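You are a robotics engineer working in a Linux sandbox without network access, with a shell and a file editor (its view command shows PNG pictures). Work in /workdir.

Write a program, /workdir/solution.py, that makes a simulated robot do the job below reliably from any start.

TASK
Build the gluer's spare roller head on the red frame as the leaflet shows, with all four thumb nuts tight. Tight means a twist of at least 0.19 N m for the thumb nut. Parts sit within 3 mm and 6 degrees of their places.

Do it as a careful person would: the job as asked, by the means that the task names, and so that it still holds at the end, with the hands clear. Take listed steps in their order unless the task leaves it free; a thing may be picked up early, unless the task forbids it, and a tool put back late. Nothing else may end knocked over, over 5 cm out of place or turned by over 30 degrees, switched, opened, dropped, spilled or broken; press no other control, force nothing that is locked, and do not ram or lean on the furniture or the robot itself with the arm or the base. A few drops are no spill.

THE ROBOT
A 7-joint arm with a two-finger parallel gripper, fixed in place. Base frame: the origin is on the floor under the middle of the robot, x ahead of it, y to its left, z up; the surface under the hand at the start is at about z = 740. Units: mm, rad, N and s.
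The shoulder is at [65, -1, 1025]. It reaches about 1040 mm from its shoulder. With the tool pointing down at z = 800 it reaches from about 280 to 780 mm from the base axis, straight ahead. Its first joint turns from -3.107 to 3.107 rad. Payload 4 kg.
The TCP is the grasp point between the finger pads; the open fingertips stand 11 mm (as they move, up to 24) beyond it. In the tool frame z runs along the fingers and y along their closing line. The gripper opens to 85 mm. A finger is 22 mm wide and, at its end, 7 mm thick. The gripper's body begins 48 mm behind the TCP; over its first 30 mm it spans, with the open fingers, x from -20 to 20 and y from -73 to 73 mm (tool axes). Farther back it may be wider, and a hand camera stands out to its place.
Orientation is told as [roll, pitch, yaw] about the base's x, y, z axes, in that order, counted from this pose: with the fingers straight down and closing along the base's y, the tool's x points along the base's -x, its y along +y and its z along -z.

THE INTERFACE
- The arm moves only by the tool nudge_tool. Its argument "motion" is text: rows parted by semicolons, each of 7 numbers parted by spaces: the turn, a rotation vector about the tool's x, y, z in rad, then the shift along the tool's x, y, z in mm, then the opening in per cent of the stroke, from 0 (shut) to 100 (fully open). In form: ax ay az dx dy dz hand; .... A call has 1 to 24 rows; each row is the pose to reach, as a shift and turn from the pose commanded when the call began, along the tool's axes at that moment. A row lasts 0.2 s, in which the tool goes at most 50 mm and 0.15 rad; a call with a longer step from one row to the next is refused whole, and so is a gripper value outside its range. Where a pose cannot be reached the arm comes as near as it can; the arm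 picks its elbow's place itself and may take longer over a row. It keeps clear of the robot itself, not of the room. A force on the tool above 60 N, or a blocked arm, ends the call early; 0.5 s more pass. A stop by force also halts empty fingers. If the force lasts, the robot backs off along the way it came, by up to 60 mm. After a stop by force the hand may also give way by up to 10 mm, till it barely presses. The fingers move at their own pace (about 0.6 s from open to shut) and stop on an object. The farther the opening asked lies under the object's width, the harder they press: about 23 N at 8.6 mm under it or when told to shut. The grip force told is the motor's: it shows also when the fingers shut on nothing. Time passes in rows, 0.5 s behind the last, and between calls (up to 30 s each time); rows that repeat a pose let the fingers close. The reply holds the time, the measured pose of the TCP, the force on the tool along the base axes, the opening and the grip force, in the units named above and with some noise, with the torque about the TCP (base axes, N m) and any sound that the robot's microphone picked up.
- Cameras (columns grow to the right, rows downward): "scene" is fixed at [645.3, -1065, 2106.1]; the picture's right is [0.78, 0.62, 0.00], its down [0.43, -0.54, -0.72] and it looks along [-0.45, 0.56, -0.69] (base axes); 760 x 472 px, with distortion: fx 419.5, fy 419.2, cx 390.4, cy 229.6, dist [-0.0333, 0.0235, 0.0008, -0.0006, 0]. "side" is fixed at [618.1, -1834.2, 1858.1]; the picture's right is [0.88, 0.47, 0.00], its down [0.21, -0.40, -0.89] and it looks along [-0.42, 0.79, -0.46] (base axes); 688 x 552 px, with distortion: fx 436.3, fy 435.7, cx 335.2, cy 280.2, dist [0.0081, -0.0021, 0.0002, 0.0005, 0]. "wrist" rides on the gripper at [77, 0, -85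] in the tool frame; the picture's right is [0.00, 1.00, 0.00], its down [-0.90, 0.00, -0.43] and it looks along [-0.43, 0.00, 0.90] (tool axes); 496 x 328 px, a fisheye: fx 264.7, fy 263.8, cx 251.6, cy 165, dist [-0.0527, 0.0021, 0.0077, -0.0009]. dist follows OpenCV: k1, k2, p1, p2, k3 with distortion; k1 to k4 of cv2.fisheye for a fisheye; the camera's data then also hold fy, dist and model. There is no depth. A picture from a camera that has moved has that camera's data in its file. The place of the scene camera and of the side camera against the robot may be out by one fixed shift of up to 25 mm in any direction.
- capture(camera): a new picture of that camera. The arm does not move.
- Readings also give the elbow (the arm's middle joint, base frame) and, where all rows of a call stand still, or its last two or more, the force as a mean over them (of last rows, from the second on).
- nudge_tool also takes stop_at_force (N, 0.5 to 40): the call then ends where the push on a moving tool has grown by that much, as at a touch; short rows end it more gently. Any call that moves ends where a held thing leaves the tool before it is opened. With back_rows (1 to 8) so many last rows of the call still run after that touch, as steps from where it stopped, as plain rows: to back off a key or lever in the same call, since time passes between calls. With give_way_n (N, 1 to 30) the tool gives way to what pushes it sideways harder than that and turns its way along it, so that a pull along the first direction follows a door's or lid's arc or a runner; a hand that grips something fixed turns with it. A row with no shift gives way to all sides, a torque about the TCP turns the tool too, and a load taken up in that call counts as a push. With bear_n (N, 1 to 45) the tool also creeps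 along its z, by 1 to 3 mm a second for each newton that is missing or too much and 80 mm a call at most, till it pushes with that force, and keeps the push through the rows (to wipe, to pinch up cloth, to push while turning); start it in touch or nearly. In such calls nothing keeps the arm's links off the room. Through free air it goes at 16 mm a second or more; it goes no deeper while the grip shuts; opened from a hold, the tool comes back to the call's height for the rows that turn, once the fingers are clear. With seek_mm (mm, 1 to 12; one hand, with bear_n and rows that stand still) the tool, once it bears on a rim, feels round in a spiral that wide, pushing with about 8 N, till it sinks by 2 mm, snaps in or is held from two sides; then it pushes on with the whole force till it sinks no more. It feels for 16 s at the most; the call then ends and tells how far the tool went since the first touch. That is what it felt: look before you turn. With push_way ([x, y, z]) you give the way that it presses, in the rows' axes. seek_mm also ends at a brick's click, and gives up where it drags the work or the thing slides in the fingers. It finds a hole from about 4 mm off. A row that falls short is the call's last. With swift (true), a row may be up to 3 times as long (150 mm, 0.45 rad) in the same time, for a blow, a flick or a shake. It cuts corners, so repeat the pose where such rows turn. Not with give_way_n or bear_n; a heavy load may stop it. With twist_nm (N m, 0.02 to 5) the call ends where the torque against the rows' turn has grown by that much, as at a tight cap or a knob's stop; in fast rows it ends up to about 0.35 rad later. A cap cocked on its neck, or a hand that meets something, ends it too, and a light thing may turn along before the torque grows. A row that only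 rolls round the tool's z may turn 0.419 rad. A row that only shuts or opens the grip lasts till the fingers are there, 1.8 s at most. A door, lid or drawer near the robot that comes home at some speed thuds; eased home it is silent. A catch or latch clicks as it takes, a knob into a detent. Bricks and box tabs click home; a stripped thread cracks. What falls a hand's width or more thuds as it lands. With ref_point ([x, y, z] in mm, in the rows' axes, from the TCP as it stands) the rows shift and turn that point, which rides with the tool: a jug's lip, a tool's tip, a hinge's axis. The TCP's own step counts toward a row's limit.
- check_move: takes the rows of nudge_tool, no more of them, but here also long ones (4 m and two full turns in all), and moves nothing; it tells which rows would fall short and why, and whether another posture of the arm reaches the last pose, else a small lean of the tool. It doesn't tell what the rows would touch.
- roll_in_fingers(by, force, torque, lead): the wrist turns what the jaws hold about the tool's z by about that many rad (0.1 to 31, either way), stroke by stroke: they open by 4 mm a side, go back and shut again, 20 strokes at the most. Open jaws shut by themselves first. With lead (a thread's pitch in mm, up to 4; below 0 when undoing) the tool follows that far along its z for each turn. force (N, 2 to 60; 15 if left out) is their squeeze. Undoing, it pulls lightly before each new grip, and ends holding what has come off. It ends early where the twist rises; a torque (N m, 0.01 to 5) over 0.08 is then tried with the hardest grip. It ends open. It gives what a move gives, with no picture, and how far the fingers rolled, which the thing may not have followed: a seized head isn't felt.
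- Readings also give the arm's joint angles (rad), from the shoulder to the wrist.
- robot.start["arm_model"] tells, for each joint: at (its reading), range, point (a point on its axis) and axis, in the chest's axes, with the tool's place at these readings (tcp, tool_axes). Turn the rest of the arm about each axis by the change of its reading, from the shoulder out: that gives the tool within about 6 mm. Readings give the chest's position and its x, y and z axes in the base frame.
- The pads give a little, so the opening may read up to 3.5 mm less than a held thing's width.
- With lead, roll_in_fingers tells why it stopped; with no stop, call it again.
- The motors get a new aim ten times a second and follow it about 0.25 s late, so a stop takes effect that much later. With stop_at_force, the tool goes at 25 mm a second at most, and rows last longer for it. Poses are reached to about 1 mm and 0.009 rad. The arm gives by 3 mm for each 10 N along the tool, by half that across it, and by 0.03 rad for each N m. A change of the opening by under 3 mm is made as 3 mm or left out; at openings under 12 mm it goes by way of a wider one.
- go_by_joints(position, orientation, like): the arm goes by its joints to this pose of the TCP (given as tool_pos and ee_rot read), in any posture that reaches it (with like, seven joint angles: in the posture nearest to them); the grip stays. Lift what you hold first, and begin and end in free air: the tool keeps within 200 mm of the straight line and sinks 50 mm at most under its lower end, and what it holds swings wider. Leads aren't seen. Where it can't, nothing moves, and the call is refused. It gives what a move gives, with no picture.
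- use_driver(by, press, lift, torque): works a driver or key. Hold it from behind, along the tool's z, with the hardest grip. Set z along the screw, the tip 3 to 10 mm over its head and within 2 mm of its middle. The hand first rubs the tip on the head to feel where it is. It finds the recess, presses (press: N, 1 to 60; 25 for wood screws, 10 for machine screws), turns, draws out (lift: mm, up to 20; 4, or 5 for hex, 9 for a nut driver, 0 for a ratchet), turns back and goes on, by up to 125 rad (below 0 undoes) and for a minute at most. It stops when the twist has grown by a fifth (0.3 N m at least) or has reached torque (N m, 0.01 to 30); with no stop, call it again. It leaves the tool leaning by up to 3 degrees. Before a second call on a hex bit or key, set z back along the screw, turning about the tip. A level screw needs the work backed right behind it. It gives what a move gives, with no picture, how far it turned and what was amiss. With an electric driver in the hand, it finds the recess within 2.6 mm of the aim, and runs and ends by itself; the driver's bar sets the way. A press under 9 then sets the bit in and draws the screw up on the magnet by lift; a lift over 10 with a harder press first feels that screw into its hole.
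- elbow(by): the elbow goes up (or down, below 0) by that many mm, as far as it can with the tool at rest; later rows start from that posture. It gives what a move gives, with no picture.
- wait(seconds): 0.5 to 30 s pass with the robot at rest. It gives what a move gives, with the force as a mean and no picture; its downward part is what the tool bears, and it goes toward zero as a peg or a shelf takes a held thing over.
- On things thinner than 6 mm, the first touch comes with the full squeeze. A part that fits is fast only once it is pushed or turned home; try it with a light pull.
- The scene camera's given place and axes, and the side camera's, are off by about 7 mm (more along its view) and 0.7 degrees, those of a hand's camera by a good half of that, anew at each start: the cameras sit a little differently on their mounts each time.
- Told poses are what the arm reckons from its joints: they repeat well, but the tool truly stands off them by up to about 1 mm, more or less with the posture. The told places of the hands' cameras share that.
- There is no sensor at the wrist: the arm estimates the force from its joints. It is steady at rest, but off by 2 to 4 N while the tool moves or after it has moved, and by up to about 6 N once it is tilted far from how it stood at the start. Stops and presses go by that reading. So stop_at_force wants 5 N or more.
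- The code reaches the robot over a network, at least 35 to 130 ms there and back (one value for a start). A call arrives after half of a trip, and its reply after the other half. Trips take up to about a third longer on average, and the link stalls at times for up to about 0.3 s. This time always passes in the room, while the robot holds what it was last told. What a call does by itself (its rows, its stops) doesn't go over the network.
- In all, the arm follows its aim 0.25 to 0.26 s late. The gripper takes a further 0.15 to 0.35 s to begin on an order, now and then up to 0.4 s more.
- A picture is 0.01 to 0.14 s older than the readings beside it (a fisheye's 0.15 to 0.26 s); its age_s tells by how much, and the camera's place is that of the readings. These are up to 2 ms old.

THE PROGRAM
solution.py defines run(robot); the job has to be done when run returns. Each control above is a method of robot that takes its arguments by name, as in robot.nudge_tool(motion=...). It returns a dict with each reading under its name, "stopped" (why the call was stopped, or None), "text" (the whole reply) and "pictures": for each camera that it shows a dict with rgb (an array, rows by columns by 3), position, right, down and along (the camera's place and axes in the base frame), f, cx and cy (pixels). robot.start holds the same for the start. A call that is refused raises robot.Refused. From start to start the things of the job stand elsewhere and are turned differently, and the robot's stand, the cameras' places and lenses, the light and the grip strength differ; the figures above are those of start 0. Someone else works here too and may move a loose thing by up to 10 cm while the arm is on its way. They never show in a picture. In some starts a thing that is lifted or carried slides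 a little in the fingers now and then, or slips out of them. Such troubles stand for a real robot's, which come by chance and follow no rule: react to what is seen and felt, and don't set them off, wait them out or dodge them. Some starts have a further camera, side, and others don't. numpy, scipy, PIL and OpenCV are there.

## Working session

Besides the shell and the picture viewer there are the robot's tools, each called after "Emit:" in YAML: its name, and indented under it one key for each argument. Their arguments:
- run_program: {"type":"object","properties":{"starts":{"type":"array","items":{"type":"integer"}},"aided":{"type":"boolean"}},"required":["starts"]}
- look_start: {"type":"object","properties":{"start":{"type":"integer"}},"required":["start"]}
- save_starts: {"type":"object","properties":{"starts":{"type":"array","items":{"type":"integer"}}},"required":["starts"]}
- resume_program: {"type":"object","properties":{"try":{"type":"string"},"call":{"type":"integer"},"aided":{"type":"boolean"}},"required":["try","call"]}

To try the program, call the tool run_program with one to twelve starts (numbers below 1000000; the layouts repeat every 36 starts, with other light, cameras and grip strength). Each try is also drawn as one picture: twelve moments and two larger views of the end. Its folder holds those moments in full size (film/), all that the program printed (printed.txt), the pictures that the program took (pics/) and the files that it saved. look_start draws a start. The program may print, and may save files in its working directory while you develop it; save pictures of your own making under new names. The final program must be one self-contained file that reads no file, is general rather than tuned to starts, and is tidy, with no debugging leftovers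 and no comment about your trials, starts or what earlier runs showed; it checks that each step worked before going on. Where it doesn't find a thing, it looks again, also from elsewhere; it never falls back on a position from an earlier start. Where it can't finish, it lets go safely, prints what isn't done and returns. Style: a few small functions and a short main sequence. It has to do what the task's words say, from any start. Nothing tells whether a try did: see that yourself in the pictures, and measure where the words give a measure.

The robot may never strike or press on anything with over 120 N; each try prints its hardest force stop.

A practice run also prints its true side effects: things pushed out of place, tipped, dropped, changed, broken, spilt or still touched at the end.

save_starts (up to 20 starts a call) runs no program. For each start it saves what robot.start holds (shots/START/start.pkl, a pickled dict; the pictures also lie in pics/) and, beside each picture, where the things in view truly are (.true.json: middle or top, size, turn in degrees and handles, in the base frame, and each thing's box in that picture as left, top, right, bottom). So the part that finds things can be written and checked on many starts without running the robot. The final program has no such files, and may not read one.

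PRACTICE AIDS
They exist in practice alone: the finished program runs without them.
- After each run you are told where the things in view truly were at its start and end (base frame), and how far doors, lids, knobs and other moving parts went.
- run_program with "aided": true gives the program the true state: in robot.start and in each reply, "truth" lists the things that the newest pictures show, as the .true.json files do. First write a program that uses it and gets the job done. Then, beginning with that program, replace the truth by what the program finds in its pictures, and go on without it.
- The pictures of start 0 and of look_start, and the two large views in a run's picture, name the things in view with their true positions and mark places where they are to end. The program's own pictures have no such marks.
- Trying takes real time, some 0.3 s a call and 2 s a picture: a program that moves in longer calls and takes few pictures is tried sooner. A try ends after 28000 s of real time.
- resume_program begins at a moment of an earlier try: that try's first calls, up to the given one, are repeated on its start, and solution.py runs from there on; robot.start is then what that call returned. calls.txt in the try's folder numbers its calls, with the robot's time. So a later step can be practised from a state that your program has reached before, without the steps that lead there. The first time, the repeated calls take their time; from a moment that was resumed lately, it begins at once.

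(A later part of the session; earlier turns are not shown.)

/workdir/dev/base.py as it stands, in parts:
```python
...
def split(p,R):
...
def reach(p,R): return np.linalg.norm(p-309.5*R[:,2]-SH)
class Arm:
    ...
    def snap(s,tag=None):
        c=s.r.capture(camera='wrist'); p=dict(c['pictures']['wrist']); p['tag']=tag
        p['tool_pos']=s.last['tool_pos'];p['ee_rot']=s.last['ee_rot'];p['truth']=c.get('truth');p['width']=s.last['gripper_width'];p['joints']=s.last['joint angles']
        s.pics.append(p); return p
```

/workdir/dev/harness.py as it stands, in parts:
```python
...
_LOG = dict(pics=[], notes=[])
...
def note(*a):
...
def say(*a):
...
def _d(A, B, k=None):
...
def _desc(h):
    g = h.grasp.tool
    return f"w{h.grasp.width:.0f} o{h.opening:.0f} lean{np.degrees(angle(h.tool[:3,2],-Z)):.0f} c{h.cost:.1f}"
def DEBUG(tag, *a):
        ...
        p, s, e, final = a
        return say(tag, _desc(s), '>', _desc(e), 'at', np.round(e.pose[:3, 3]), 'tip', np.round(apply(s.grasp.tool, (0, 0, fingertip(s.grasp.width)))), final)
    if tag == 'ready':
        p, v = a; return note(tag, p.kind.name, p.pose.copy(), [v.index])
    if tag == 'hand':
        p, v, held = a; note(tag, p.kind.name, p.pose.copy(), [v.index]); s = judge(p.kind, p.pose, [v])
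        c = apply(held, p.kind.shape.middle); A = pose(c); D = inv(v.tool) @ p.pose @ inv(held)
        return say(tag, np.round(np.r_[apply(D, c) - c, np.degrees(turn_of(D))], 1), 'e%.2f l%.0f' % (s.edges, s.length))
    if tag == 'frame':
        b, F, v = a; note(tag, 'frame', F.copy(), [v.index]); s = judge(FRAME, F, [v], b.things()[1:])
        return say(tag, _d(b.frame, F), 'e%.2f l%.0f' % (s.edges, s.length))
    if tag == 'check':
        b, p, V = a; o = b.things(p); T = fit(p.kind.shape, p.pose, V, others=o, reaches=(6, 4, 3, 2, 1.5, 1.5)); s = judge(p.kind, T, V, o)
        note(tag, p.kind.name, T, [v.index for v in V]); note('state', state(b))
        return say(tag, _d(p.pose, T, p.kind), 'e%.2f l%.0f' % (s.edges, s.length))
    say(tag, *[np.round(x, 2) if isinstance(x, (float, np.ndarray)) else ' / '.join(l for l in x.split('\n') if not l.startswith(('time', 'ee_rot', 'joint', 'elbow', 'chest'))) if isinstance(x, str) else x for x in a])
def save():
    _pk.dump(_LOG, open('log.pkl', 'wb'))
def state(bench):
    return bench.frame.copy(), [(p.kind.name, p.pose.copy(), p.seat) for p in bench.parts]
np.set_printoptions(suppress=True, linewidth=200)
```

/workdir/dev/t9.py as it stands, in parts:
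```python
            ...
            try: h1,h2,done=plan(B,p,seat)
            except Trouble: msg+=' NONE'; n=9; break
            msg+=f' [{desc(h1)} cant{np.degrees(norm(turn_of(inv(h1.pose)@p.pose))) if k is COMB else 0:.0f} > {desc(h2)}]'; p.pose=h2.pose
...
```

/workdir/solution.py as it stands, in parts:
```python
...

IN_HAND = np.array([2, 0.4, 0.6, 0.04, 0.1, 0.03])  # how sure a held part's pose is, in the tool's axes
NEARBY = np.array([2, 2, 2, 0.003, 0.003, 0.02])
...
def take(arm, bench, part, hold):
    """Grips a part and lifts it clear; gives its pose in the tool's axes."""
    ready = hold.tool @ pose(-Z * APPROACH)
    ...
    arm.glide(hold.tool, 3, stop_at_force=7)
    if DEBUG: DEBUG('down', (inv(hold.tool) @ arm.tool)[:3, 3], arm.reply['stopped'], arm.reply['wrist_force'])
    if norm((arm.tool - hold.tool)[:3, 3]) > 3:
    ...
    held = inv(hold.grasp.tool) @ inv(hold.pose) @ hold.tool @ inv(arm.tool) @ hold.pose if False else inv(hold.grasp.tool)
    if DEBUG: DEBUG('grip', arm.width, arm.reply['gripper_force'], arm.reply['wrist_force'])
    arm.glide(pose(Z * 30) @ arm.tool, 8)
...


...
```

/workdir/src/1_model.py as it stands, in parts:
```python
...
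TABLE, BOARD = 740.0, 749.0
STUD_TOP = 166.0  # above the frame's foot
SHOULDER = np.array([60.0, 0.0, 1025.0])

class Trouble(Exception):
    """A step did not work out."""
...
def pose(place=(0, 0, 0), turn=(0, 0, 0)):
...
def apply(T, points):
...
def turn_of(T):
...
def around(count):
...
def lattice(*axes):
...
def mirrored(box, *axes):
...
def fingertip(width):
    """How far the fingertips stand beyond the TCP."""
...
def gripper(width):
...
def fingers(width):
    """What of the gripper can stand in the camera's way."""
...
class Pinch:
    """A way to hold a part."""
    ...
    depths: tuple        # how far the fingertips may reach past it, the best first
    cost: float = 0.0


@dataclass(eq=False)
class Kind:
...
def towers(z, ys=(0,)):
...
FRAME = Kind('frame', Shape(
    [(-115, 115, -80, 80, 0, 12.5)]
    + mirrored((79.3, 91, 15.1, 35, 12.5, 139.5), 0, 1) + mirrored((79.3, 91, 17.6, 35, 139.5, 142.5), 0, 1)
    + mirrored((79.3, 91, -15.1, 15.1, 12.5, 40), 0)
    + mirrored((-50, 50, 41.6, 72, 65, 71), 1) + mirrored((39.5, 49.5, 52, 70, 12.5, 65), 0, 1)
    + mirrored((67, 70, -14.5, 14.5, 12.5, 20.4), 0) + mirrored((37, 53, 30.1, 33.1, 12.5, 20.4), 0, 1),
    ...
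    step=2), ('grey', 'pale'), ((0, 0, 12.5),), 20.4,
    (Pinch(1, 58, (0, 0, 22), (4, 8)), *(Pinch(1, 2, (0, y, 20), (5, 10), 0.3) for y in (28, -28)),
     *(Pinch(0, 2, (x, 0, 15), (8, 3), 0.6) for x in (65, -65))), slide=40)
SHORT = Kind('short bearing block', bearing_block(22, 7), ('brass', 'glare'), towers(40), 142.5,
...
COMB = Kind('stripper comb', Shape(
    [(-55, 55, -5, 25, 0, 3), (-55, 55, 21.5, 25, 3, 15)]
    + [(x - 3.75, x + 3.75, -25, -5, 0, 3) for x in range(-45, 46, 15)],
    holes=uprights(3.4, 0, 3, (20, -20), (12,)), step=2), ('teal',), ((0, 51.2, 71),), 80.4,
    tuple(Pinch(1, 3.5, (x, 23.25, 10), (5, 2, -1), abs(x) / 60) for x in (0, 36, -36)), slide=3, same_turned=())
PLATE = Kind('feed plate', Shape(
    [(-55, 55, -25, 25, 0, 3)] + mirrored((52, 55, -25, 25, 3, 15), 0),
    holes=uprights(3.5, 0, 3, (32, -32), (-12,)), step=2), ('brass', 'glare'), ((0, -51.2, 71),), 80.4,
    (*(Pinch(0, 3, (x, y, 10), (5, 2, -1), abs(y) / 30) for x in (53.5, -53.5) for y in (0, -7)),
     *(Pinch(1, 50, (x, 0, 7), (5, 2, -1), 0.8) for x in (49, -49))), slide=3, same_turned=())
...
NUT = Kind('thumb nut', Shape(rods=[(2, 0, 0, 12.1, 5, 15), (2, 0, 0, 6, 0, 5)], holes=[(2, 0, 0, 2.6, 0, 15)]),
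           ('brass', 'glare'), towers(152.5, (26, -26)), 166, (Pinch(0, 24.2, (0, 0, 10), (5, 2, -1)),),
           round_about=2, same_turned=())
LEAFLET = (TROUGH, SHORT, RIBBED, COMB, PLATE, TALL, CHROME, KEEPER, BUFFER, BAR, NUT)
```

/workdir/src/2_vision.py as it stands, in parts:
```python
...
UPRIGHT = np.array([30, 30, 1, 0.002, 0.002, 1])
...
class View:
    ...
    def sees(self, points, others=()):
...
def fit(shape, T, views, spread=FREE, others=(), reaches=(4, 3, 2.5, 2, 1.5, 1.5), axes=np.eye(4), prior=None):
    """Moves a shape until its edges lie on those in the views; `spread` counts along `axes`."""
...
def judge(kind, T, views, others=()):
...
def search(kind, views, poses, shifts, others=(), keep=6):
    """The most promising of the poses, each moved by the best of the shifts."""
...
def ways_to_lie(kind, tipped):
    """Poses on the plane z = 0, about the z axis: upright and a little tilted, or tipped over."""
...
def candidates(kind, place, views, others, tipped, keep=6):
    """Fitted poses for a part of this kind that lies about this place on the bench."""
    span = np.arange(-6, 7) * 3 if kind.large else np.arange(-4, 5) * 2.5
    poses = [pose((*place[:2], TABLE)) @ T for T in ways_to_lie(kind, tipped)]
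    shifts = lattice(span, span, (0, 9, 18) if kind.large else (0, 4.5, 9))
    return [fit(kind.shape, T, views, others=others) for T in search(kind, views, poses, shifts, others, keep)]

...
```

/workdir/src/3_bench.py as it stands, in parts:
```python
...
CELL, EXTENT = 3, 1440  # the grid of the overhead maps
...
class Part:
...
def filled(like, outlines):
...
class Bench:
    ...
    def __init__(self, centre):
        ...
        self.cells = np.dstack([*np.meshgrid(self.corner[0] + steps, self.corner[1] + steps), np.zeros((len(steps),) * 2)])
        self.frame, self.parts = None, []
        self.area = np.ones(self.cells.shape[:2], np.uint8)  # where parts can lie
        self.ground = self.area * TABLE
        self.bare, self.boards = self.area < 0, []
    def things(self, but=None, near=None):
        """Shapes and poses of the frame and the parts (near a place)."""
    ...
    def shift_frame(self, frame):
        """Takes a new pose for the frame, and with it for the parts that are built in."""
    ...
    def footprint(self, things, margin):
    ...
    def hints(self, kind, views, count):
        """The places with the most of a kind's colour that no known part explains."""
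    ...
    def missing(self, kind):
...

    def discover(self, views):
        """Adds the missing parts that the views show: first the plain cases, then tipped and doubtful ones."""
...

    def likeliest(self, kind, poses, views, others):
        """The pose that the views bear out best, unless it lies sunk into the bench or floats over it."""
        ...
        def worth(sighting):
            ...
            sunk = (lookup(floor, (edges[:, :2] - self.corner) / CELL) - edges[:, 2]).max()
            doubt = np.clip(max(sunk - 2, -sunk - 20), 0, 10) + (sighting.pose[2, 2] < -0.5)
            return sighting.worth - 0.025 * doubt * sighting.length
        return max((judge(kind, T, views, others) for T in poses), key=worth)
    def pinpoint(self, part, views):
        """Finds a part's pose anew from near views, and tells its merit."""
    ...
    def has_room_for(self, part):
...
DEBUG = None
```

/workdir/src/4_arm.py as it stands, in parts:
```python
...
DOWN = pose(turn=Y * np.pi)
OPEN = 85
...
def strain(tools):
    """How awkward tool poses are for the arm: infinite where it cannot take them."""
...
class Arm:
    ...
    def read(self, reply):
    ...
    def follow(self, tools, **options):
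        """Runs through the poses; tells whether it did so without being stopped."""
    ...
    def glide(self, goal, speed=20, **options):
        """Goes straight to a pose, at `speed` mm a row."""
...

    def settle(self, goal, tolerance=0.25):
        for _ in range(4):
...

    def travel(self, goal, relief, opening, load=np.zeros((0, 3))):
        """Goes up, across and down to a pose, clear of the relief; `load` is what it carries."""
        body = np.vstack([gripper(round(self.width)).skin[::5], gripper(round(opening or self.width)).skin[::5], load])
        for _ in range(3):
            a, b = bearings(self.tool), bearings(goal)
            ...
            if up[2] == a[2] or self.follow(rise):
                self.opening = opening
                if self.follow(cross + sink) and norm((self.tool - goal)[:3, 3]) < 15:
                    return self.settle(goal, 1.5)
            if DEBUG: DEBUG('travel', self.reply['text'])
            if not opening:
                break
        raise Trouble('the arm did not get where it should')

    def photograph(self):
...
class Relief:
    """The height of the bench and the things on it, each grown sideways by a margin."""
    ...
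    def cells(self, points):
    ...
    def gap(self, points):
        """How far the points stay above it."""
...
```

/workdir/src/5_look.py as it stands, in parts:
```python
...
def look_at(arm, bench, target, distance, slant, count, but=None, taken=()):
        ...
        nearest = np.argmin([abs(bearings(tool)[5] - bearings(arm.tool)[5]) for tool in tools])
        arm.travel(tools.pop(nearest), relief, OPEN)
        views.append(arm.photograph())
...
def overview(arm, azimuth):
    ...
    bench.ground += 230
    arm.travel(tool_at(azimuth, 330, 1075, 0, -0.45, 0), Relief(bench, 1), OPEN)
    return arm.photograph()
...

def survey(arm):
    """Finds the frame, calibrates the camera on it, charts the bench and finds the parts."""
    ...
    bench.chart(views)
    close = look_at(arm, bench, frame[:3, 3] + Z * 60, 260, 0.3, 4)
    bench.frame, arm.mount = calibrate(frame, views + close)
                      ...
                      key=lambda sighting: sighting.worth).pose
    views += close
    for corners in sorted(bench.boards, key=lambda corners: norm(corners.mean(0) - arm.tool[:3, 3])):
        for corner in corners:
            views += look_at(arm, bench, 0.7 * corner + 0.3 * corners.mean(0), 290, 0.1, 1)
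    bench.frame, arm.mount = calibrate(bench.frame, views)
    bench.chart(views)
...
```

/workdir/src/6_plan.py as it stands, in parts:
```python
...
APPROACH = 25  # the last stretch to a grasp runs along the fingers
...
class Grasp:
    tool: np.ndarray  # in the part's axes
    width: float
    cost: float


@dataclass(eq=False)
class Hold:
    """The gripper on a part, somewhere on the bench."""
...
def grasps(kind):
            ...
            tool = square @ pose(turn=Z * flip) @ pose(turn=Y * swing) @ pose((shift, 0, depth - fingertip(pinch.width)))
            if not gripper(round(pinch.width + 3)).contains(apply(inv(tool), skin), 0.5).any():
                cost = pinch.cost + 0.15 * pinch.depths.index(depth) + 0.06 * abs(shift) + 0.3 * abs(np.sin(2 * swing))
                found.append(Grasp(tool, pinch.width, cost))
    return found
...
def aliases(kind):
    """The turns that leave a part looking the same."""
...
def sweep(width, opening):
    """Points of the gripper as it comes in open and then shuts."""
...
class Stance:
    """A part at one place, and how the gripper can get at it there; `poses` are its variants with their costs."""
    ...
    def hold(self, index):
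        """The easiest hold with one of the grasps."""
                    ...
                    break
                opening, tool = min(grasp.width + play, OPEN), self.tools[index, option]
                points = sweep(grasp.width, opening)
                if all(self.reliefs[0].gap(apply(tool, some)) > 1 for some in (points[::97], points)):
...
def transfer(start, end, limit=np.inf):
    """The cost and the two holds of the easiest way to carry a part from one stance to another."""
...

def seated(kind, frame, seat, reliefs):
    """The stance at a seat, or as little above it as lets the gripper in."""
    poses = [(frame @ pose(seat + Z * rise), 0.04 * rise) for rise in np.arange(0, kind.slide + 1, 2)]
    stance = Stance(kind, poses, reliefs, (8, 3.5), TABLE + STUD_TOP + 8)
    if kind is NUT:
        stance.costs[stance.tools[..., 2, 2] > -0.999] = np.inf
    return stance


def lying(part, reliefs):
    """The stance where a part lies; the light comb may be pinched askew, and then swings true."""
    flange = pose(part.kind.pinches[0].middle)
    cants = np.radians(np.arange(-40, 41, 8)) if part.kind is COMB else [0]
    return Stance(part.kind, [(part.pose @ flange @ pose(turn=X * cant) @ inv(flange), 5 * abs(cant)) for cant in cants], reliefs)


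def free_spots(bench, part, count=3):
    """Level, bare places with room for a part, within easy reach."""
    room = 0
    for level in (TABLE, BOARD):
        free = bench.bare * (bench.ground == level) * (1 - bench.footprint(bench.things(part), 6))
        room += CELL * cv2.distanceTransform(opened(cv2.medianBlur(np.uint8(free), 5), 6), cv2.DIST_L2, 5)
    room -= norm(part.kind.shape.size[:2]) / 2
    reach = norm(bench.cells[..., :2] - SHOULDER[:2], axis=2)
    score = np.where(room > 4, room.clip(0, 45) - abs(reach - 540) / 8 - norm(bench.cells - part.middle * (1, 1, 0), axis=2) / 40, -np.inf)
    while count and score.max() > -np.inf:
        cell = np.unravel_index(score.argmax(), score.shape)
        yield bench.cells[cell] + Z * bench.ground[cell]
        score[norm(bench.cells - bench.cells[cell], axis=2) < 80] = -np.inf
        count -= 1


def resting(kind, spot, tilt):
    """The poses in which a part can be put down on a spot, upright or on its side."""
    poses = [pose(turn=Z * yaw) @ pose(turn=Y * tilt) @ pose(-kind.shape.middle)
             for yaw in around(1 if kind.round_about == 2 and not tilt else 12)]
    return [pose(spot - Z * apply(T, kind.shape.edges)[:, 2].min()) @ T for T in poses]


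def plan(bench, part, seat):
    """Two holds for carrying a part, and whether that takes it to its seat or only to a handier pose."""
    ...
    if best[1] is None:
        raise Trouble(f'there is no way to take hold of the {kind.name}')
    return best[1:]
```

View /workdir/pics/a.png

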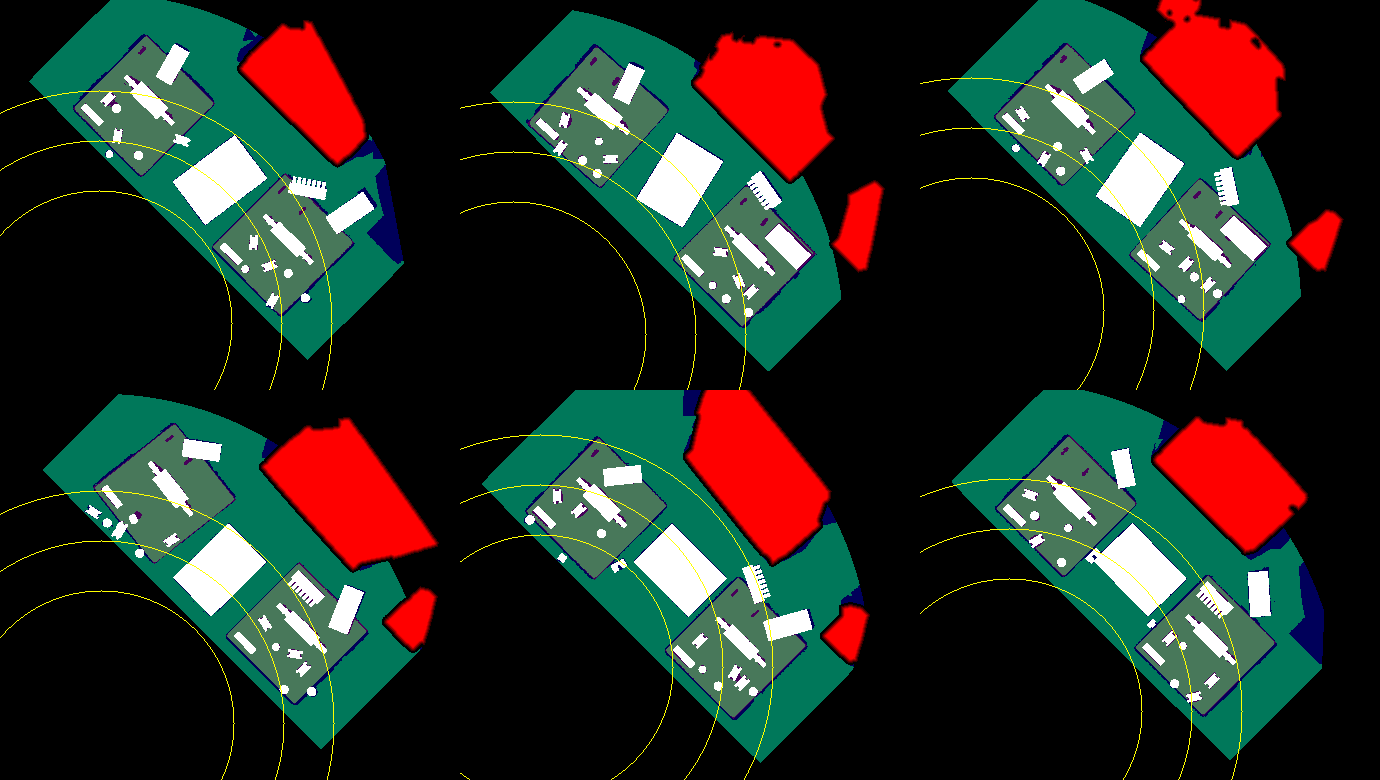

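```bash
cd /workdir && python - <<'E'
s=open('src/1_model.py').read()
s=s.replace("""    cost: float = 0.0

""","""    cost: float = 0.0
    sense: int = 1       # -1: the fingers spread inside the part

""",1)
s=s.replace("""    (Pinch(1, 58, (0, 0, 22), (4, 8)), *(Pinch(1, 2, (0, y, 20), (5, 10), 0.3) for y in (28, -28)),
     *(Pinch(0, 2, (x, 0, 15), (8, 3), 0.6) for x in (65, -65))), slide=40)""","""    (Pinch(1, 24, (0, 0, 15), (7, 3), sense=-1), Pinch(1, 58, (0, 0, 22), (8, 4)),
     *(Pinch(1, 2, (0, y, 20), (10, 5), 0.3) for y in (28, -28)),
     *(Pinch(0, 2, (x, 0, 15), (8, 3), 0.6) for x in (65, -65))), slide=2)""")
s=s.replace("(-55, 55, 21.5, 25, 3, 15)","(-55, 55, 21, 25, 3, 15)").replace("Pinch(1, 3.5, (x, 23.25, 10)","Pinch(1, 4, (x, 23, 10)")
s=s.replace("mirrored((52, 55, -25, 25, 3, 15), 0)","mirrored((51, 55, -25, 25, 3, 15), 0)").replace("Pinch(0, 3, (x, y, 10), (5, 2, -1), abs(y) / 30) for x in (53.5, -53.5)","Pinch(0, 4, (x, y, 10), (5, 2, -1), abs(y) / 30) for x in (53, -53)")
s=s.replace("STUD_TOP = 166.0  # above the frame's foot","STUD_TOP = 166.0  # above the frame's foot\nTHREAD = 6.5      # how far above its seat a nut's thread takes")
open('src/1_model.py','w').write(s)

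s=open('src/2_vision.py').read()
s=s.replace("""    poses = [pose((*place[:2], TABLE)) @ T for T in ways_to_lie(kind, tipped)]
""","""    poses = [pose((*place[:2], TABLE if place[2] < TABLE + 45 else place[2] - apply(T, kind.shape.middle)[2] - 5)) @ T
             for T in ways_to_lie(kind, tipped)]
""")
open('src/2_vision.py','w').write(s)

s=open('src/3_bench.py').read()
s=s.replace("""        self.frame, self.parts = None, []
""","""        self.frame, self.parts = None, []
        self.mistaken, self.failed = [], []  # parts that proved not to be there, tool poses that gave no grip
""")
s=s.replace("""            doubt = np.clip(max(sunk - 2, -sunk - 20), 0, 10) + (sighting.pose[2, 2] < -0.5)
""","""            afloat = 0 if (abs(apply(inv(self.frame), edges.mean(0))[:2]) < (125, 90)).all() else -sunk - 20
            doubt = np.clip(max(sunk - 2, afloat), 0, 10) + (sighting.pose[2, 2] < -0.5)
""")
a=s.index("    def discover("); b=s.index("    def likeliest(")
s=s[:a]+'''    def nearest(self, views, place):
        """The four nearest views in which the frame and the fingers leave a place in sight."""
        views = [view for view in views if view.sees(place[None], self.things()[:1])[0]]
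        return sorted(views, key=lambda view: norm(view.eye - place))[:4]

    def forget(self, views):
        """Drops the loose parts whose places the views show to be empty."""
        for part in [part for part in self.parts if part.seat is None]:
            near, others = self.nearest(views, part.middle), self.things(part, part.middle)
            if len(near) > 1:
                seen = judge(part.kind, fit(part.kind.shape, part.pose, near, others=others), near, others)
                if seen.length > 100 and seen.edges < 0.25:
                    self.parts.remove(part)

    def discover(self, views):
        """Adds the missing parts that the views show: first the plain cases, then tipped and doubtful ones."""
        kinds = sorted(LEAFLET, key=lambda kind: -kind.shape.size.max())
        for tipped, kind in product((False, True), kinds):
            sightings = []
            for place in self.hints(kind, views, self.missing(kind) + 6) if self.missing(kind) else ():
                near, others = self.nearest(views, place), self.things(near=place)
                if len(near) > 1:
                    sightings += [self.likeliest(kind, candidates(kind, place, near, others, way), near, others)
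                                  for way in {False, tipped}]
            sightings.sort(key=lambda sighting: -sighting.merit)
            if DEBUG: DEBUG('discover', kind, tipped, sightings)
            for sighting in sightings:
                part = Part(kind, sighting.pose)
                doubt = sum(old.kind is kind and norm(old.middle - part.middle) < 15 for old in self.mistaken)
                if self.missing(kind) and sighting.merit > (0.38 if tipped else 0.55) + 0.1 * doubt and self.has_room_for(part):
                    self.parts.append(part)

'''+s[b:]
open('src/3_bench.py','w').write(s)

s=open('src/4_arm.py').read()
s=s.replace("""    def settle(self""",'''    def feel(self, goal, speed, force=7):
        """Goes straight to a pose unless something stops it; tells how far it fell short."""
        left = norm((self.tool - goal)[:3, 3])
        while not self.glide(goal, speed, stop_at_force=force):
            before, left = left, norm((self.tool - goal)[:3, 3])
            if left < 1.5 or left > before - 2:
                break
        return norm((self.tool - goal)[:3, 3])

    def settle(self''')
s=s.replace("""    def travel(self, goal, relief, opening, load=np.zeros((0, 3))):
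        \"\"\"Goes up, across and down to a pose, clear of the relief; `load` is what it carries.\"\"\"
        body = np.vstack([gripper(round(self.width)).skin[::5], gripper(round(opening or self.width)).skin[::5], load])
        for _ in range(3):""","""    def travel(self, goal, relief, opening=OPEN, load=None):
        \"\"\"Goes up, across and down to a pose, clear of the relief; `load` is what it carries.\"\"\"
        body = np.vstack([gripper(round(self.width)).skin[::5], gripper(round(opening)).skin[::5] if load is None else load])
        for _ in range(3 if load is None else 1):""")
s=s.replace("                self.opening = opening\n","                self.opening = opening if load is None else self.opening\n")
s=s.replace("            if not opening:\n                break\n","")
open('src/4_arm.py','w').write(s)

s=open('src/5_look.py').read()
s=s.replace(", relief, OPEN)",", relief)").replace("Relief(bench, 1), OPEN)","Relief(bench, 1))")
s=s.replace('''def survey(arm):''','''def tour(arm, bench, spread=0.7):
    """Views of the boards, aimed this share of the way from their middles to their corners."""
    boards = sorted(bench.boards, key=lambda corners: norm(corners.mean(0) - arm.tool[:3, 3]))
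    targets = [spread * corner + (1 - spread) * corners.mean(0) for corners in boards for corner in corners]
    return [view for target in targets for view in look_at(arm, bench, target, 290, 0.1, 1)]


def look_at_frame(arm, bench):
    return look_at(arm, bench, bench.frame[:3, 3] + Z * 60, 260, 0.3, 4)


def survey(arm):''')
s=s.replace("close = look_at(arm, bench, frame[:3, 3] + Z * 60, 260, 0.3, 4)","close = look_at_frame(arm, bench)")
s=s.replace("""    views += close
    for corners in sorted(bench.boards, key=lambda corners: norm(corners.mean(0) - arm.tool[:3, 3])):
        for corner in corners:
            views += look_at(arm, bench, 0.7 * corner + 0.3 * corners.mean(0), 290, 0.1, 1)
""","""    views += close + tour(arm, bench)
""")
s+='''

def look_again(arm, bench, kind, place):
    """Brings the list of loose parts up to date: about a place, and farther afield while one of this kind is missing."""
    views = []
    for spread in (None, 0.7, 1.2):
        if spread is None:
            views += look_at(arm, bench, np.r_[place[:2], BOARD], 280, 0.35, 3)
        else:
            views += look_at_frame(arm, bench) + tour(arm, bench, spread)
        bench.forget(views)
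        bench.discover(views)
        if DEBUG: DEBUG('again', bench, views)
        if not bench.missing(kind):
            break
'''
open('src/5_look.py','w').write(s)

s=open('src/6_plan.py').read()
s=s.replace("""    width: float
    cost: float


@dataclass(eq=False)
class Hold""","""    pinch: Pinch
    cost: float


@dataclass(eq=False)
class Hold""")
s=s.replace("gripper(round(pinch.width + 3))","gripper(round(pinch.width + 3 * pinch.sense))").replace("Grasp(tool, pinch.width, cost)","Grasp(tool, pinch, cost)")
s=s.replace("min(grasp.width + play, OPEN), self.tools[index, option]","min(grasp.pinch.width + play * grasp.pinch.sense, OPEN), self.tools[index, option]").replace("sweep(grasp.width, opening)","sweep(grasp.pinch.width, opening)")
s=s[:s.index("def seated(")]+'''def seated(kind, frame, seat, reliefs):
    """The stance at a seat, or as little above it as lets the gripper in."""
    rises = [THREAD] if kind is NUT else np.arange(0, kind.slide + 1, 2)
    stance = Stance(kind, [(frame @ pose(seat + Z * rise), 0.1 * rise) for rise in rises], reliefs, (8, 3.5), TABLE + STUD_TOP + 8)
    if kind is NUT:
        stance.costs[stance.tools[..., 2, 2] > -0.999] = np.inf
    return stance


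def lying(part, reliefs, failed):
    """The stance where a part lies; the light comb may be pinched askew, and then swings true."""
    flange = pose(part.kind.pinches[0].middle)
    cants = np.radians(np.arange(-40, 41, 8)) if part.kind is COMB else [0]
    stance = Stance(part.kind, [(part.pose @ flange @ pose(turn=X * cant) @ inv(flange), 5 * abs(cant)) for cant in cants], reliefs)
    for tool in failed:
        apart = norm((stance.tools - tool)[..., :3, 3], axis=-1) / 6 + norm(np.cross(stance.tools[..., :3, 1], tool[:3, 1]), axis=-1) * 2
        stance.costs += np.exp(-apart)
    return stance


def resting(bench, part, tilt):
    """Poses in which a part can be put down on level, bare places within easy reach, upright or on its side."""
    shape, room, poses = part.kind.shape, 0, []
    for level in (TABLE, BOARD):
        free = cv2.medianBlur(np.uint8(bench.bare), 5) * (bench.ground == level) * (1 - bench.footprint(bench.things(part), 6))
        room += CELL * cv2.distanceTransform(free, cv2.DIST_L2, 5)
    effort = abs(norm(bench.cells[..., :2] - SHOULDER[:2], axis=2) - 540) / 8 + norm(bench.cells - part.middle * (1, 1, 0), axis=2) / 40
    for yaw in around(1 if part.kind.round_about == 2 and not tilt else 24 if part.kind.large else 12):
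        T = pose(turn=Z * yaw) @ pose(turn=Y * tilt) @ pose(-shape.middle)
        edges = apply(T, shape.edges)
        clear = cv2.erode(room, filled(np.zeros((73, 73)), [cv2.convexHull(np.float32(edges[:, :2] / CELL + 36))]))
        score = np.where(clear > 6, clear.clip(0, 45) - effort, -np.inf)
        for _ in range(3):
            cell = np.unravel_index(score.argmax(), score.shape)
            if score[cell] > -np.inf:
                poses.append((pose(bench.cells[cell] + Z * (bench.ground[cell] - edges[:, 2].min())) @ T, (45 - score[cell]) / 100))
                score[norm(bench.cells - bench.cells[cell], axis=2) < 80] = -np.inf
    return poses


def plan(bench, part, seat, direct=True):
    """Two holds for carrying a part, and whether that takes it to its seat or only to a handier pose."""
    kind, reliefs = part.kind, [Relief(bench, margin, part) for margin in (0, 2, 4)]
    start = lying(part, reliefs, bench.failed)
    end = seated(kind, bench.frame, seat, reliefs) if seat else start
    cost, *holds = transfer(start, end) if seat else (np.inf, None, None)
    best = (cost - 2, *holds, True)
    upright = resting(bench, part, 0) if best[0] > 0 else []
    for T, cost in upright:
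        stop = Stance(kind, [(T, cost)], reliefs)
        best = detour(best, start, stop, transfer(stop, end if seat else stop)[0])
    if best[1] is None and upright and not kind.large:
        righted = Stance(kind, upright, reliefs)
        for T, cost in resting(bench, part, np.pi / 2):
            stop = Stance(kind, [(T, cost)], reliefs)
            best = detour(best, start, stop, transfer(stop, righted)[0])
    return best[1] and best[1:]


def detour(best, start, stop, onward):
    """The better of a plan and the way by a stop, from which it costs so much onward."""
    if onward < best[0]:
        cost, *holds = transfer(start, stop, best[0] - onward)
        if holds[0]:
            return (cost + onward, *holds, False)
    return best
'''
s=s.replace("def plan(bench, part, seat, direct=True):","def plan(bench, part, seat=None):").replace("    end = seated(kind, bench.frame, seat, reliefs) if seat else start\n","    end = seat and seated(kind, bench.frame, seat, reliefs)\n").replace("transfer(stop, end if seat else stop)","transfer(stop, end or stop)")
open('src/6_plan.py','w').write(s)
E
cat > src/7_work.py <<'E'


# ---------------------------------------------------------------- handling the parts

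IN_HAND = np.array([2, 0.8, 0.6, 0.04, 0.1, 0.03])  # how sure a held part's pose is, in the tool's axes
SLID = np.array([5, 0.8, 5, 0.04, 0.3, 0.03])
NEARBY = np.array([2, 2, 2, 0.003, 0.003, 0.02])
TWIST = 0.3  # N m, with a margin over the 0.19 that counts as tight


class Grip:
    """A part in the fingers, from taking it to letting it go."""

    def __init__(self, arm, bench, part, hold):
        self.arm, self.bench, self.part, self.pinch = arm, bench, part, hold.grasp.pinch
        self.name, self.held = part.kind.name, inv(hold.grasp.tool)  # the part's pose in the tool's axes

    def holds(self):
        width = self.pinch.width
        return width - min(4, width / 2) < self.arm.width < width + 2.5

    def check(self):
        if not self.holds():
            raise Trouble(f'the {self.name} is not in the fingers')

    def take(self, hold):
        arm = self.arm
        arm.travel(hold.tool @ pose(-Z * APPROACH), Relief(self.bench, 25), hold.opening)
        arm.settle(hold.tool @ pose(-Z * APPROACH), 0.5)
        short = arm.feel(hold.tool, 3)
        if short < 4:
            arm.settle(hold.tool @ pose(-Z * (short + 0.5) * (short > 1.5)), 0.5)
            self.held = pose((inv(arm.tool) @ hold.tool)[:3, 3] * (1, 0, 1)) @ self.held
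            arm.grip(0 if self.pinch.sense > 0 else self.pinch.width + 12)
        if DEBUG: DEBUG('grip', short, arm.width, arm.reply['gripper_force'])
        if not self.holds():
            self.bench.failed.append(hold.tool)
            self.let_go(hold)
            raise Trouble(f'the fingers got no grip on the {self.name}')
        arm.feel(pose(Z * 30) @ arm.tool, 8, 30)
        self.check()

    def let_go(self, hold):
        self.part.pose = self.arm.tool @ self.held if self.holds() else self.part.pose
        self.arm.grip(hold.opening)
        self.arm.feel(self.arm.tool @ pose(-Z * APPROACH), 8, 15)

    def carry(self, tool):
        try:
            self.arm.travel(tool, Relief(self.bench, 25, self.part), load=apply(self.held, self.part.kind.shape.edges))
        finally:
            self.part.pose = self.arm.tool @ self.held
        self.check()

    def look(self):
        """Takes a picture and finds in it how the part sits in the fingers."""
        view, kind = self.arm.photograph(), self.part.kind
        self.check()
        pads = view.tool @ pose(Z * (fingertip(self.pinch.width) - 5))
        poses = [pads @ pose(turn=Y * swing) @ inv(pads) @ view.tool @ self.held for swing in np.arange(-8, 9) * 0.08]
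        shifts = lattice(np.arange(-8, 9), (0,), np.arange(-3, 13)) * 1.5 @ view.tool[:3, :3].T
        steady = judge(kind, fit(kind.shape, view.tool @ self.held, [view], IN_HAND, axes=view.tool), [view])
        slid = max((judge(kind, fit(kind.shape, T, [view], SLID, axes=view.tool), [view])
                    for T in [steady.pose, *search(kind, [view], poses, shifts)]), key=lambda sighting: sighting.worth)
        self.part.pose = (slid if slid.worth > steady.worth + 0.05 * steady.length else steady).pose
        if DEBUG: DEBUG('hand', self.part, view, self.held, steady, slid)
        self.held = inv(view.tool) @ self.part.pose
        return view

    def tool_for(self, T):
        """The tool pose that brings the part to a pose, if the arm can take it."""
        tool = T @ inv(self.held)
        if strain(tool) == np.inf or Relief(self.bench, 0, self.part).gap(apply(tool, sweep(self.pinch.width, self.pinch.width))) < -2:
            raise Trouble(f'the {self.name} has shifted too far in the fingers')
        return tool

    def put_down(self, hold):
        self.carry(pose(Z * 25) @ hold.tool)
        self.look()
        self.arm.feel(self.tool_for(hold.pose), 2, 6)
        self.let_go(hold)

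    def put_back(self, hold):
        self.carry(pose(Z * 40) @ hold.tool)
        self.arm.feel(hold.tool, 2, 6)
        self.let_go(hold)

    def insert(self, hold, seat):
        """Brings the part over its guides, aims it by sight and lowers it."""
        arm, bench, kind = self.arm, self.bench, self.part.kind
        place = inv(bench.frame) @ hold.pose
        rise = apply(place, kind.shape.middle)[2] - kind.shape.middle[2] - seat[2]
        high, low = STUD_TOP + 6 - apply(place, kind.shape.edges)[:, 2].min(), max(kind.entry + 4 - seat[2] - rise, 3)

        def tool(height):
            return bench.frame @ pose(Z * height) @ place @ inv(self.held)
        self.carry(tool(high))
        for height in (high, low, low, low):
            arm.feel(tool(height), 10, 10)
            for _ in range(3):
                arm.settle(tool(height), 0.4)
                view = self.look()
                frame = fit(FRAME.shape, bench.frame, [view], NEARBY, bench.things()[1:])
                if DEBUG: DEBUG('frame', bench, frame, view)
                bench.shift_frame(frame)
                self.tool_for(bench.frame @ place)
                if height > low or norm((arm.tool - tool(height))[:3, 3]) < 2:
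                    break
            arm.settle(tool(height))
            if height == low and self.lower(tool(0), low):
                return
        raise Trouble(f'the {self.name} does not go into its place')

    def lower(self, goal, height):
        """Lowers the part, slowly where its guides take it and at the end, and feels for the way if it catches."""
        arm, inside = self.arm, max(height - 10, 0)
        for level, speed in ((inside, 1), (min(inside, 4), 4), (0, 1)):
            if (arm.tool - goal)[2, 3] > level + 0.5 and arm.feel(pose(Z * level) @ goal, speed, 6) > 2:
                break
        if DEBUG: DEBUG('lowered', (arm.tool - goal)[2, 3], height)
        self.check()
        if (arm.tool - goal)[2, 3] > 2.5:
            arm.follow([arm.tool] * 2, bear_n=10, seek_mm=3, push_way=[float(v) for v in -arm.tool[2, :3]])
            if DEBUG: DEBUG('seek', (arm.tool - goal)[:3, 3] @ self.bench.frame[:3, :3], (arm.reply['stopped'] or '')[:70])
            self.check()
        return (arm.tool - goal)[2, 3] < 3


def tighten(arm, bench, seat):
    """Screws down the nut that sits on a stud between the fingers."""
    arm.grip(NUT.pinches[0].width + 10)
    yaw = np.arctan2(arm.tool[1, 1], arm.tool[0, 1]) - np.pi / 2
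    arm.settle(pose(apply(bench.frame, seat + Z * (THREAD + 6 + fingertip(24))), Z * yaw) @ DOWN)
    for _ in range(5):
        reply = arm.read(arm.robot.roll_in_fingers(by=31, force=15, torque=TWIST, lead=1.0))
        if DEBUG: DEBUG('roll', reply['text'].split('fingers rolled')[-1], arm.tool[2, 3] - TABLE - seat[2] - fingertip(24), reply['joint angles'][6])
        if reply['stopped']:
            return 'torque asked for' in reply['stopped']
    return False


def sits_at(bench, part, seat, views):
    """Whether the views show a part at a seat."""
    kind, others, T = part.kind, bench.things(part), bench.frame @ pose(seat)
    fits = [fit(kind.shape, guess, views, (6, 6, 6, 0.2, 0.2, 0.2), others, (6, 4, 3, 2, 1.5, 1.5))
            for guess in (T, pose(Z * 5) @ T, part.pose)]
    best = max((judge(kind, guess, views, others) for guess in fits), key=lambda sighting: sighting.worth)
    misses = [inv(T @ alias) @ best.pose for alias in aliases(kind)]
    tilt = min(norm(turn_of(miss) * (np.arange(3) != kind.round_about)) for miss in misses)
    shift = norm(apply(best.pose, kind.shape.middle) - apply(T, kind.shape.middle))
    part.pose = best.pose
    if DEBUG: DEBUG('check', bench, part, views, T, shift, tilt, best)
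    return best.edges > 0.3 and shift < 2.4 and tilt < 0.09


def inspect(arm, bench, part):
    """Finds a loose part's pose from close by."""
    views, before = [], Part(part.kind, part.pose)
    for least in (0.5, 0.38):
        views += look_at(arm, bench, part.middle, 230 if part.kind.large else 175, 0.5, 3, part, views)
        merit = bench.pinpoint(part, views)
        if DEBUG: DEBUG('inspect', part, merit, views)
        if merit > least:
            return
        if merit < 0.2:
            break
    bench.parts.remove(part)
    bench.mistaken.append(before)
    part.pose = before.pose
    raise Trouble(f'the {part.kind.name} is not where it was')


def move(arm, bench, part, seat=None):
    """One go at a loose part: builds it in, or puts it down where it is easier to take."""
    inspect(arm, bench, part)
    way = plan(bench, part, seat)
    if not way:
        return False
    start, end, final = way
    if DEBUG: DEBUG('plan', part, start, end, final)
    grip = Grip(arm, bench, part, start)
    try:
        grip.take(start)
        if not final:
            grip.put_down(end)
            return True
        grip.insert(end, seat)
    except Trouble:
        if grip.holds():
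            grip.put_back(start)
        raise
    done = True
    if part.kind is NUT:
        done = tighten(arm, bench, seat)
        end.opening = max(end.opening, arm.width)
    grip.let_go(end)
    middle = apply(bench.frame, seat + part.kind.shape.middle)
    if sits_at(bench, part, seat, look_at(arm, bench, middle, 200, 0.4, 2, part)) and done:
        part.pose, part.seat = bench.frame @ pose(seat), seat
    return True


def build_in(arm, bench, kind, seat):
    """Keeps at one seat until a part sits in it."""
    place, trouble = bench.frame[:3, 3], f'no {kind.name} is to be seen'
    for attempt in range(10):
        loose = [part for part in bench.parts if part.seat is None]
        ours = sorted((part for part in loose if part.kind is kind), key=lambda part: norm(part.middle - apply(bench.frame, seat)))
        if not ours:
            look_again(arm, bench, kind, place)
            continue
        part = ours[0]
        try:
            if not any(move(arm, bench, part, seat) for part in ours):
                trouble = f'there is no way to take hold of the {kind.name}'
                neighbours = sorted(loose, key=lambda other: norm(other.middle - part.middle))[1:3]
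                any(move(arm, bench, other) for other in neighbours)
        except Trouble as error:
            if DEBUG: DEBUG('TROUBLE', str(error))
            trouble, place = error, part.middle
            look_again(arm, bench, kind, place)
        if any(part.seat == seat and part.kind is kind for part in bench.parts):
            return
    raise Trouble(trouble)


# ---------------------------------------------------------------- the frame

STUD_REACH = 688  # from the shoulder, for a tool that points straight down


def farthest_stud(frame):
    return norm((apply(frame, NUT.seats) - SHOULDER)[:, :2], axis=1).max()


def slide_frame(arm, bench, goal, height, yaw, width):
    """Pinches one of the frame's towers at this height, slides the frame to a pose and finds it anew."""
    grips = [pose(place, Z * (yaw + half)) @ DOWN for place in towers(height + fingertip(width)) for half in (0, np.pi)]
    grip = min(grips, key=lambda grip: strain(pose(Z * 45) @ bench.frame @ grip) + strain(goal @ grip))
    arm.travel(pose(Z * 45) @ bench.frame @ grip, Relief(bench, 25), width + 12)
    if arm.feel(bench.frame @ grip, 4) < 3:
        arm.grip(0)
        if abs(arm.width - width) < 3:
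            arm.glide(goal @ grip, 4, stop_at_force=40)
            if DEBUG: DEBUG('slid', arm.reply['wrist_force'], arm.reply['stopped'], arm.width)
            moved = arm.tool @ inv(grip)
            bench.shift_frame(pose((*moved[:2, 3], TABLE), Z * turn_of(moved)[2]))
        arm.grip(width + 12)
    arm.feel(pose(Z * 45) @ arm.tool, 8, 15)
    views = look_at_frame(arm, bench)
    guesses = [bench.frame @ grip @ pose(turn=Z * turn) @ inv(grip) for turn in np.arange(-3, 4) * 0.06]
    fits = [fit(FRAME.shape, T, views, UPRIGHT, bench.things()[1:], (10, 8, 6, 4, 3, 2, 1.5)) for T in guesses]
    bench.shift_frame(max((judge(FRAME, T, views, bench.things()[1:]) for T in fits), key=lambda seen: seen.worth).pose)
    if DEBUG: DEBUG('frame now', (bench.frame - goal)[:3, 3], np.degrees(turn_of(inv(goal) @ bench.frame)[2]), farthest_stud(bench.frame))


def bring_within_reach(arm, bench):
    """Draws the frame nearer, over free mat, if its far studs are out of reach."""
    taken = (bench.ground > TABLE) + 3.0 * bench.footprint(bench.things()[1:], 6) + 0.3 * (bench.area == 0)

    def effort(goal):
        corners = np.vstack([apply(T, lattice((-117, 117), (-82, 82), (0,))) for T in (bench.frame, goal)])
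        swept = filled(taken, [cv2.convexHull(np.float32((corners[:, :2] - bench.corner) / CELL - 0.5))])
        return norm((goal - bench.frame)[:3, 3]) + (swept * taken).sum()
    for _ in range(3):
        if farthest_stud(bench.frame) > STUD_REACH:
            goals = [pose(shift) @ bench.frame for shift in lattice(*[np.arange(-150, 151, 6)] * 2, (0,))]
            goal = min((goal for goal in goals if 8 < STUD_REACH - farthest_stud(goal) < 20), key=effort)
            slide_frame(arm, bench, goal, 122, 0, 70)


def put_frame_back(arm, bench, home):
    for _ in range(3):
        away = inv(home) @ bench.frame
        if norm(away[:3, 3]) < 30 and norm(turn_of(away)) < 0.3:
            return
        slide_frame(arm, bench, home, 144.5, np.pi / 2, 18)
    raise Trouble('the frame is not back in its place')


def run(robot):
    arm, steps = Arm(robot), [(kind, seat) for kind in LEAFLET for seat in kind.seats]
    try:
        bench = survey(arm)
        if DEBUG: DEBUG('state', bench)
        home = bench.frame
        bring_within_reach(arm, bench)
        while steps:
            build_in(arm, bench, *steps[0])
            del steps[0]
        put_frame_back(arm, bench, home)
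        print('The roller head is built and its four nuts are tight.')
    except (Trouble, robot.Refused) as trouble:
        print(f'Stopped: {trouble}. Not built in:', ', '.join(kind.name for kind, _ in steps) or 'nothing')
E
python - <<'E'
s=open('/workdir/dev/harness.py').read()
s=s.replace("h.grasp.width","h.grasp.pinch.width").replace("s.grasp.width","s.grasp.pinch.width")
a=s.index("    if tag == 'hand'"); b=s.index("    say(tag, *[")
s=s[:a]+'''    if tag == 'hand':
        p, v, held, st, sl = a; note(tag, p.kind.name, p.pose.copy(), [v.index]); note('held', v.index, held.copy())
        c = apply(held, p.kind.shape.middle)
        def d(s):
            D = inv(v.tool) @ s.pose @ inv(held); return str(np.round(np.r_[apply(D, c) - c, np.degrees(turn_of(D))], 1)) + ' e%.2f' % s.edges
        return say(tag, d(st), *(['SLID', d(sl)] if p.pose is sl.pose else []))
    if tag == 'frame':
        b, F, v = a; note(tag, 'frame', F.copy(), [v.index]); s = judge(FRAME, F, [v], b.things()[1:])
        return say(tag, _d(b.frame, F), 'e%.2f l%.0f' % (s.edges, s.length))
    if tag == 'check':
        b, p, V, T, shift, tilt, s = a; note(tag, p.kind.name, p.pose.copy(), [v.index for v in V]); note('state', state(b)); save()
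        return say(tag, 'shift %.1f tilt %.1f' % (shift, np.degrees(tilt)), np.round((p.middle - apply(T, p.kind.shape.middle)) @ T[:3, :3], 1), 'e%.2f l%.0f' % (s.edges, s.length))
    if tag in ('state', 'again'):
        note('state', state(a[0])); note('maps', a[0].corner, np.uint8(a[0].ground - 740), a[0].bare, a[0].area, a[0].boards, [v.index for v in a[1]] if len(a) > 1 else None)
        return say(tag, 'missing', [k.name for k in LEAFLET if a[0].missing(k)])
    if tag == 'TROUBLE': print('p%d' % len(_LOG['pics']), a[0][:60])
'''+s[b:]
s+='''_run = run
def run(robot):
    try: _run(robot)
    finally: save()
'''
open('/workdir/dev/harness.py','w').write(s)
s=open('/workdir/dev/t9.py').read()
s=s.replace("h.grasp.width","h.grasp.pinch.width").replace("except Trouble","except TypeError")
open('/workdir/dev/t9.py','w').write(s)
E
echo > dev/none.py; dev/build.sh none; time dev/par.sh dev/t9.py 0 3 16 17 19 11
```

```text
0
  21s
  glue t r754 t8 [w58 o72 lean15 c0.1 cant0 > w58 o72 lean20 c0.4] [w24 o10 lean0 c0.0 cant0 > w24 o16 lean0 c0.5] rise0
  short  r386 t90 [w41 o55 lean30 c0.4 cant0 > w41 o55 lean60 c1.3] [w21 o35 lean0 c0.0 cant0 > w21 o29 lean0 c0.5] rise0
  green  r335 t90 [w20 o34 lean1 c0.1 cant0 > w20 o34 lean0 c0.1] [w20 o34 lean60 c1.4 cant0 > w20 o28 lean30 c0.5] rise18
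3
  14s
  glue t r811 t6 [w2 o16 lean24 c0.2 cant0 > w2 o16 lean30 c0.7] [w24 o10 lean0 c0.0 cant0 > w24 o16 lean0 c0.5] rise0
  stripp r735 t1 [w4 o18 lean7 c0.9 cant8 > w4 o12 lean0 c0.1] rise0
  feed p r875 t7 [w4 o18 lean36 c0.4 cant0 > w4 o18 lean40 c1.0] [w4 o18 lean10 c0.1 cant0 > w4 o12 lean10 c0.2] rise0
16
  19s
  glue t r786 t0 [w2 o16 lean10 c0.1 cant0 > w2 o16 lean10 c0.5] [w24 o10 lean0 c0.0 cant0 > w24 o16 lean0 c0.5] rise0
  keeper r490 t152 [w41 o48 lean2 c0.2 cant0 > w41 o55 lean60 c1.4] [w41 o55 lean45 c0.7 cant0 > w41 o55 lean45 c0.9] [w21 o35 lean0 c0.0 cant0 > w21 o29 lean0 c0.0] rise0
  thumb  r659 t179 [w24 o38 lean44 c0.8 cant0 > w24 o38 lean45 c1.0] [w24 o38 lean45 c0.7 cant0 > w24 o38 lean45 c0.8] [w24 o38 lean0 c0.0 cant0 > w24 o32 lean0 c0.7] rise7
17
  13s
  glue t r823 t5 [w58 o72 lean26 c0.2 cant0 > w58 o72 lean30 c0.7] [w24 o10 lean0 c0.0 cant0 > w24 o16 lean0 c0.5] rise0
  feed p r808 t13 [w50 o64 lean17 c0.1 cant0 > w50 o64 lean30 c0.8] [w4 o18 lean0 c0.0 cant0 > w4 o12 lean0 c0.3] rise0
19
  24s
  glue t r828 t1 [w2 o16 lean20 c0.1 cant0 > w2 o16 lean20 c0.4] [w24 o10 lean0 c0.0 cant0 > w24 o16 lean0 c0.5] rise0
  short  r531 t90 [w41 o55 lean15 c0.3 cant0 > w41 o55 lean15 c0.3] [w41 o55 lean45 c0.7 cant0 > w41 o55 lean45 c0.8] [w21 o35 lean0 c0.0 cant0 > w21 o29 lean0 c0.5] rise0
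  thumb  r502 t90 [w24 o38 lean8 c0.1 cant0 > w24 o38 lean0 c0.1] [w24 o38 lean45 c0.7 cant0 > w24 o38 lean45 c0.7] [w24 o38 lean0 c0.0 cant0 > w24 o32 lean0 c0.7] rise6
11
  13s
  glue t r762 t0 [w58 o72 lean20 c0.2 cant0 > w58 o72 lean20 c0.5] [w24 o10 lean0 c0.0 cant0 > w24 o16 lean0 c0.5] rise0
  short  r559 t1 [w41 o55 lean1 c0.0 cant0 > w41 o55 lean0 c0.2] [w21 o35 lean0 c0.0 cant0 > w21 o29 lean0 c0.5] rise0
  stripp r758 t5 [w4 o18 lean8 c0.9 cant8 > w4 o12 lean0 c0.0] rise0
  thumb  r588 t49 [w24 o38 lean49 c1.0 cant0 > w24 o32 lean0 c0.7] rise6
real	0m59.140s
user	1m45.535s
sys	0m1.286s
```

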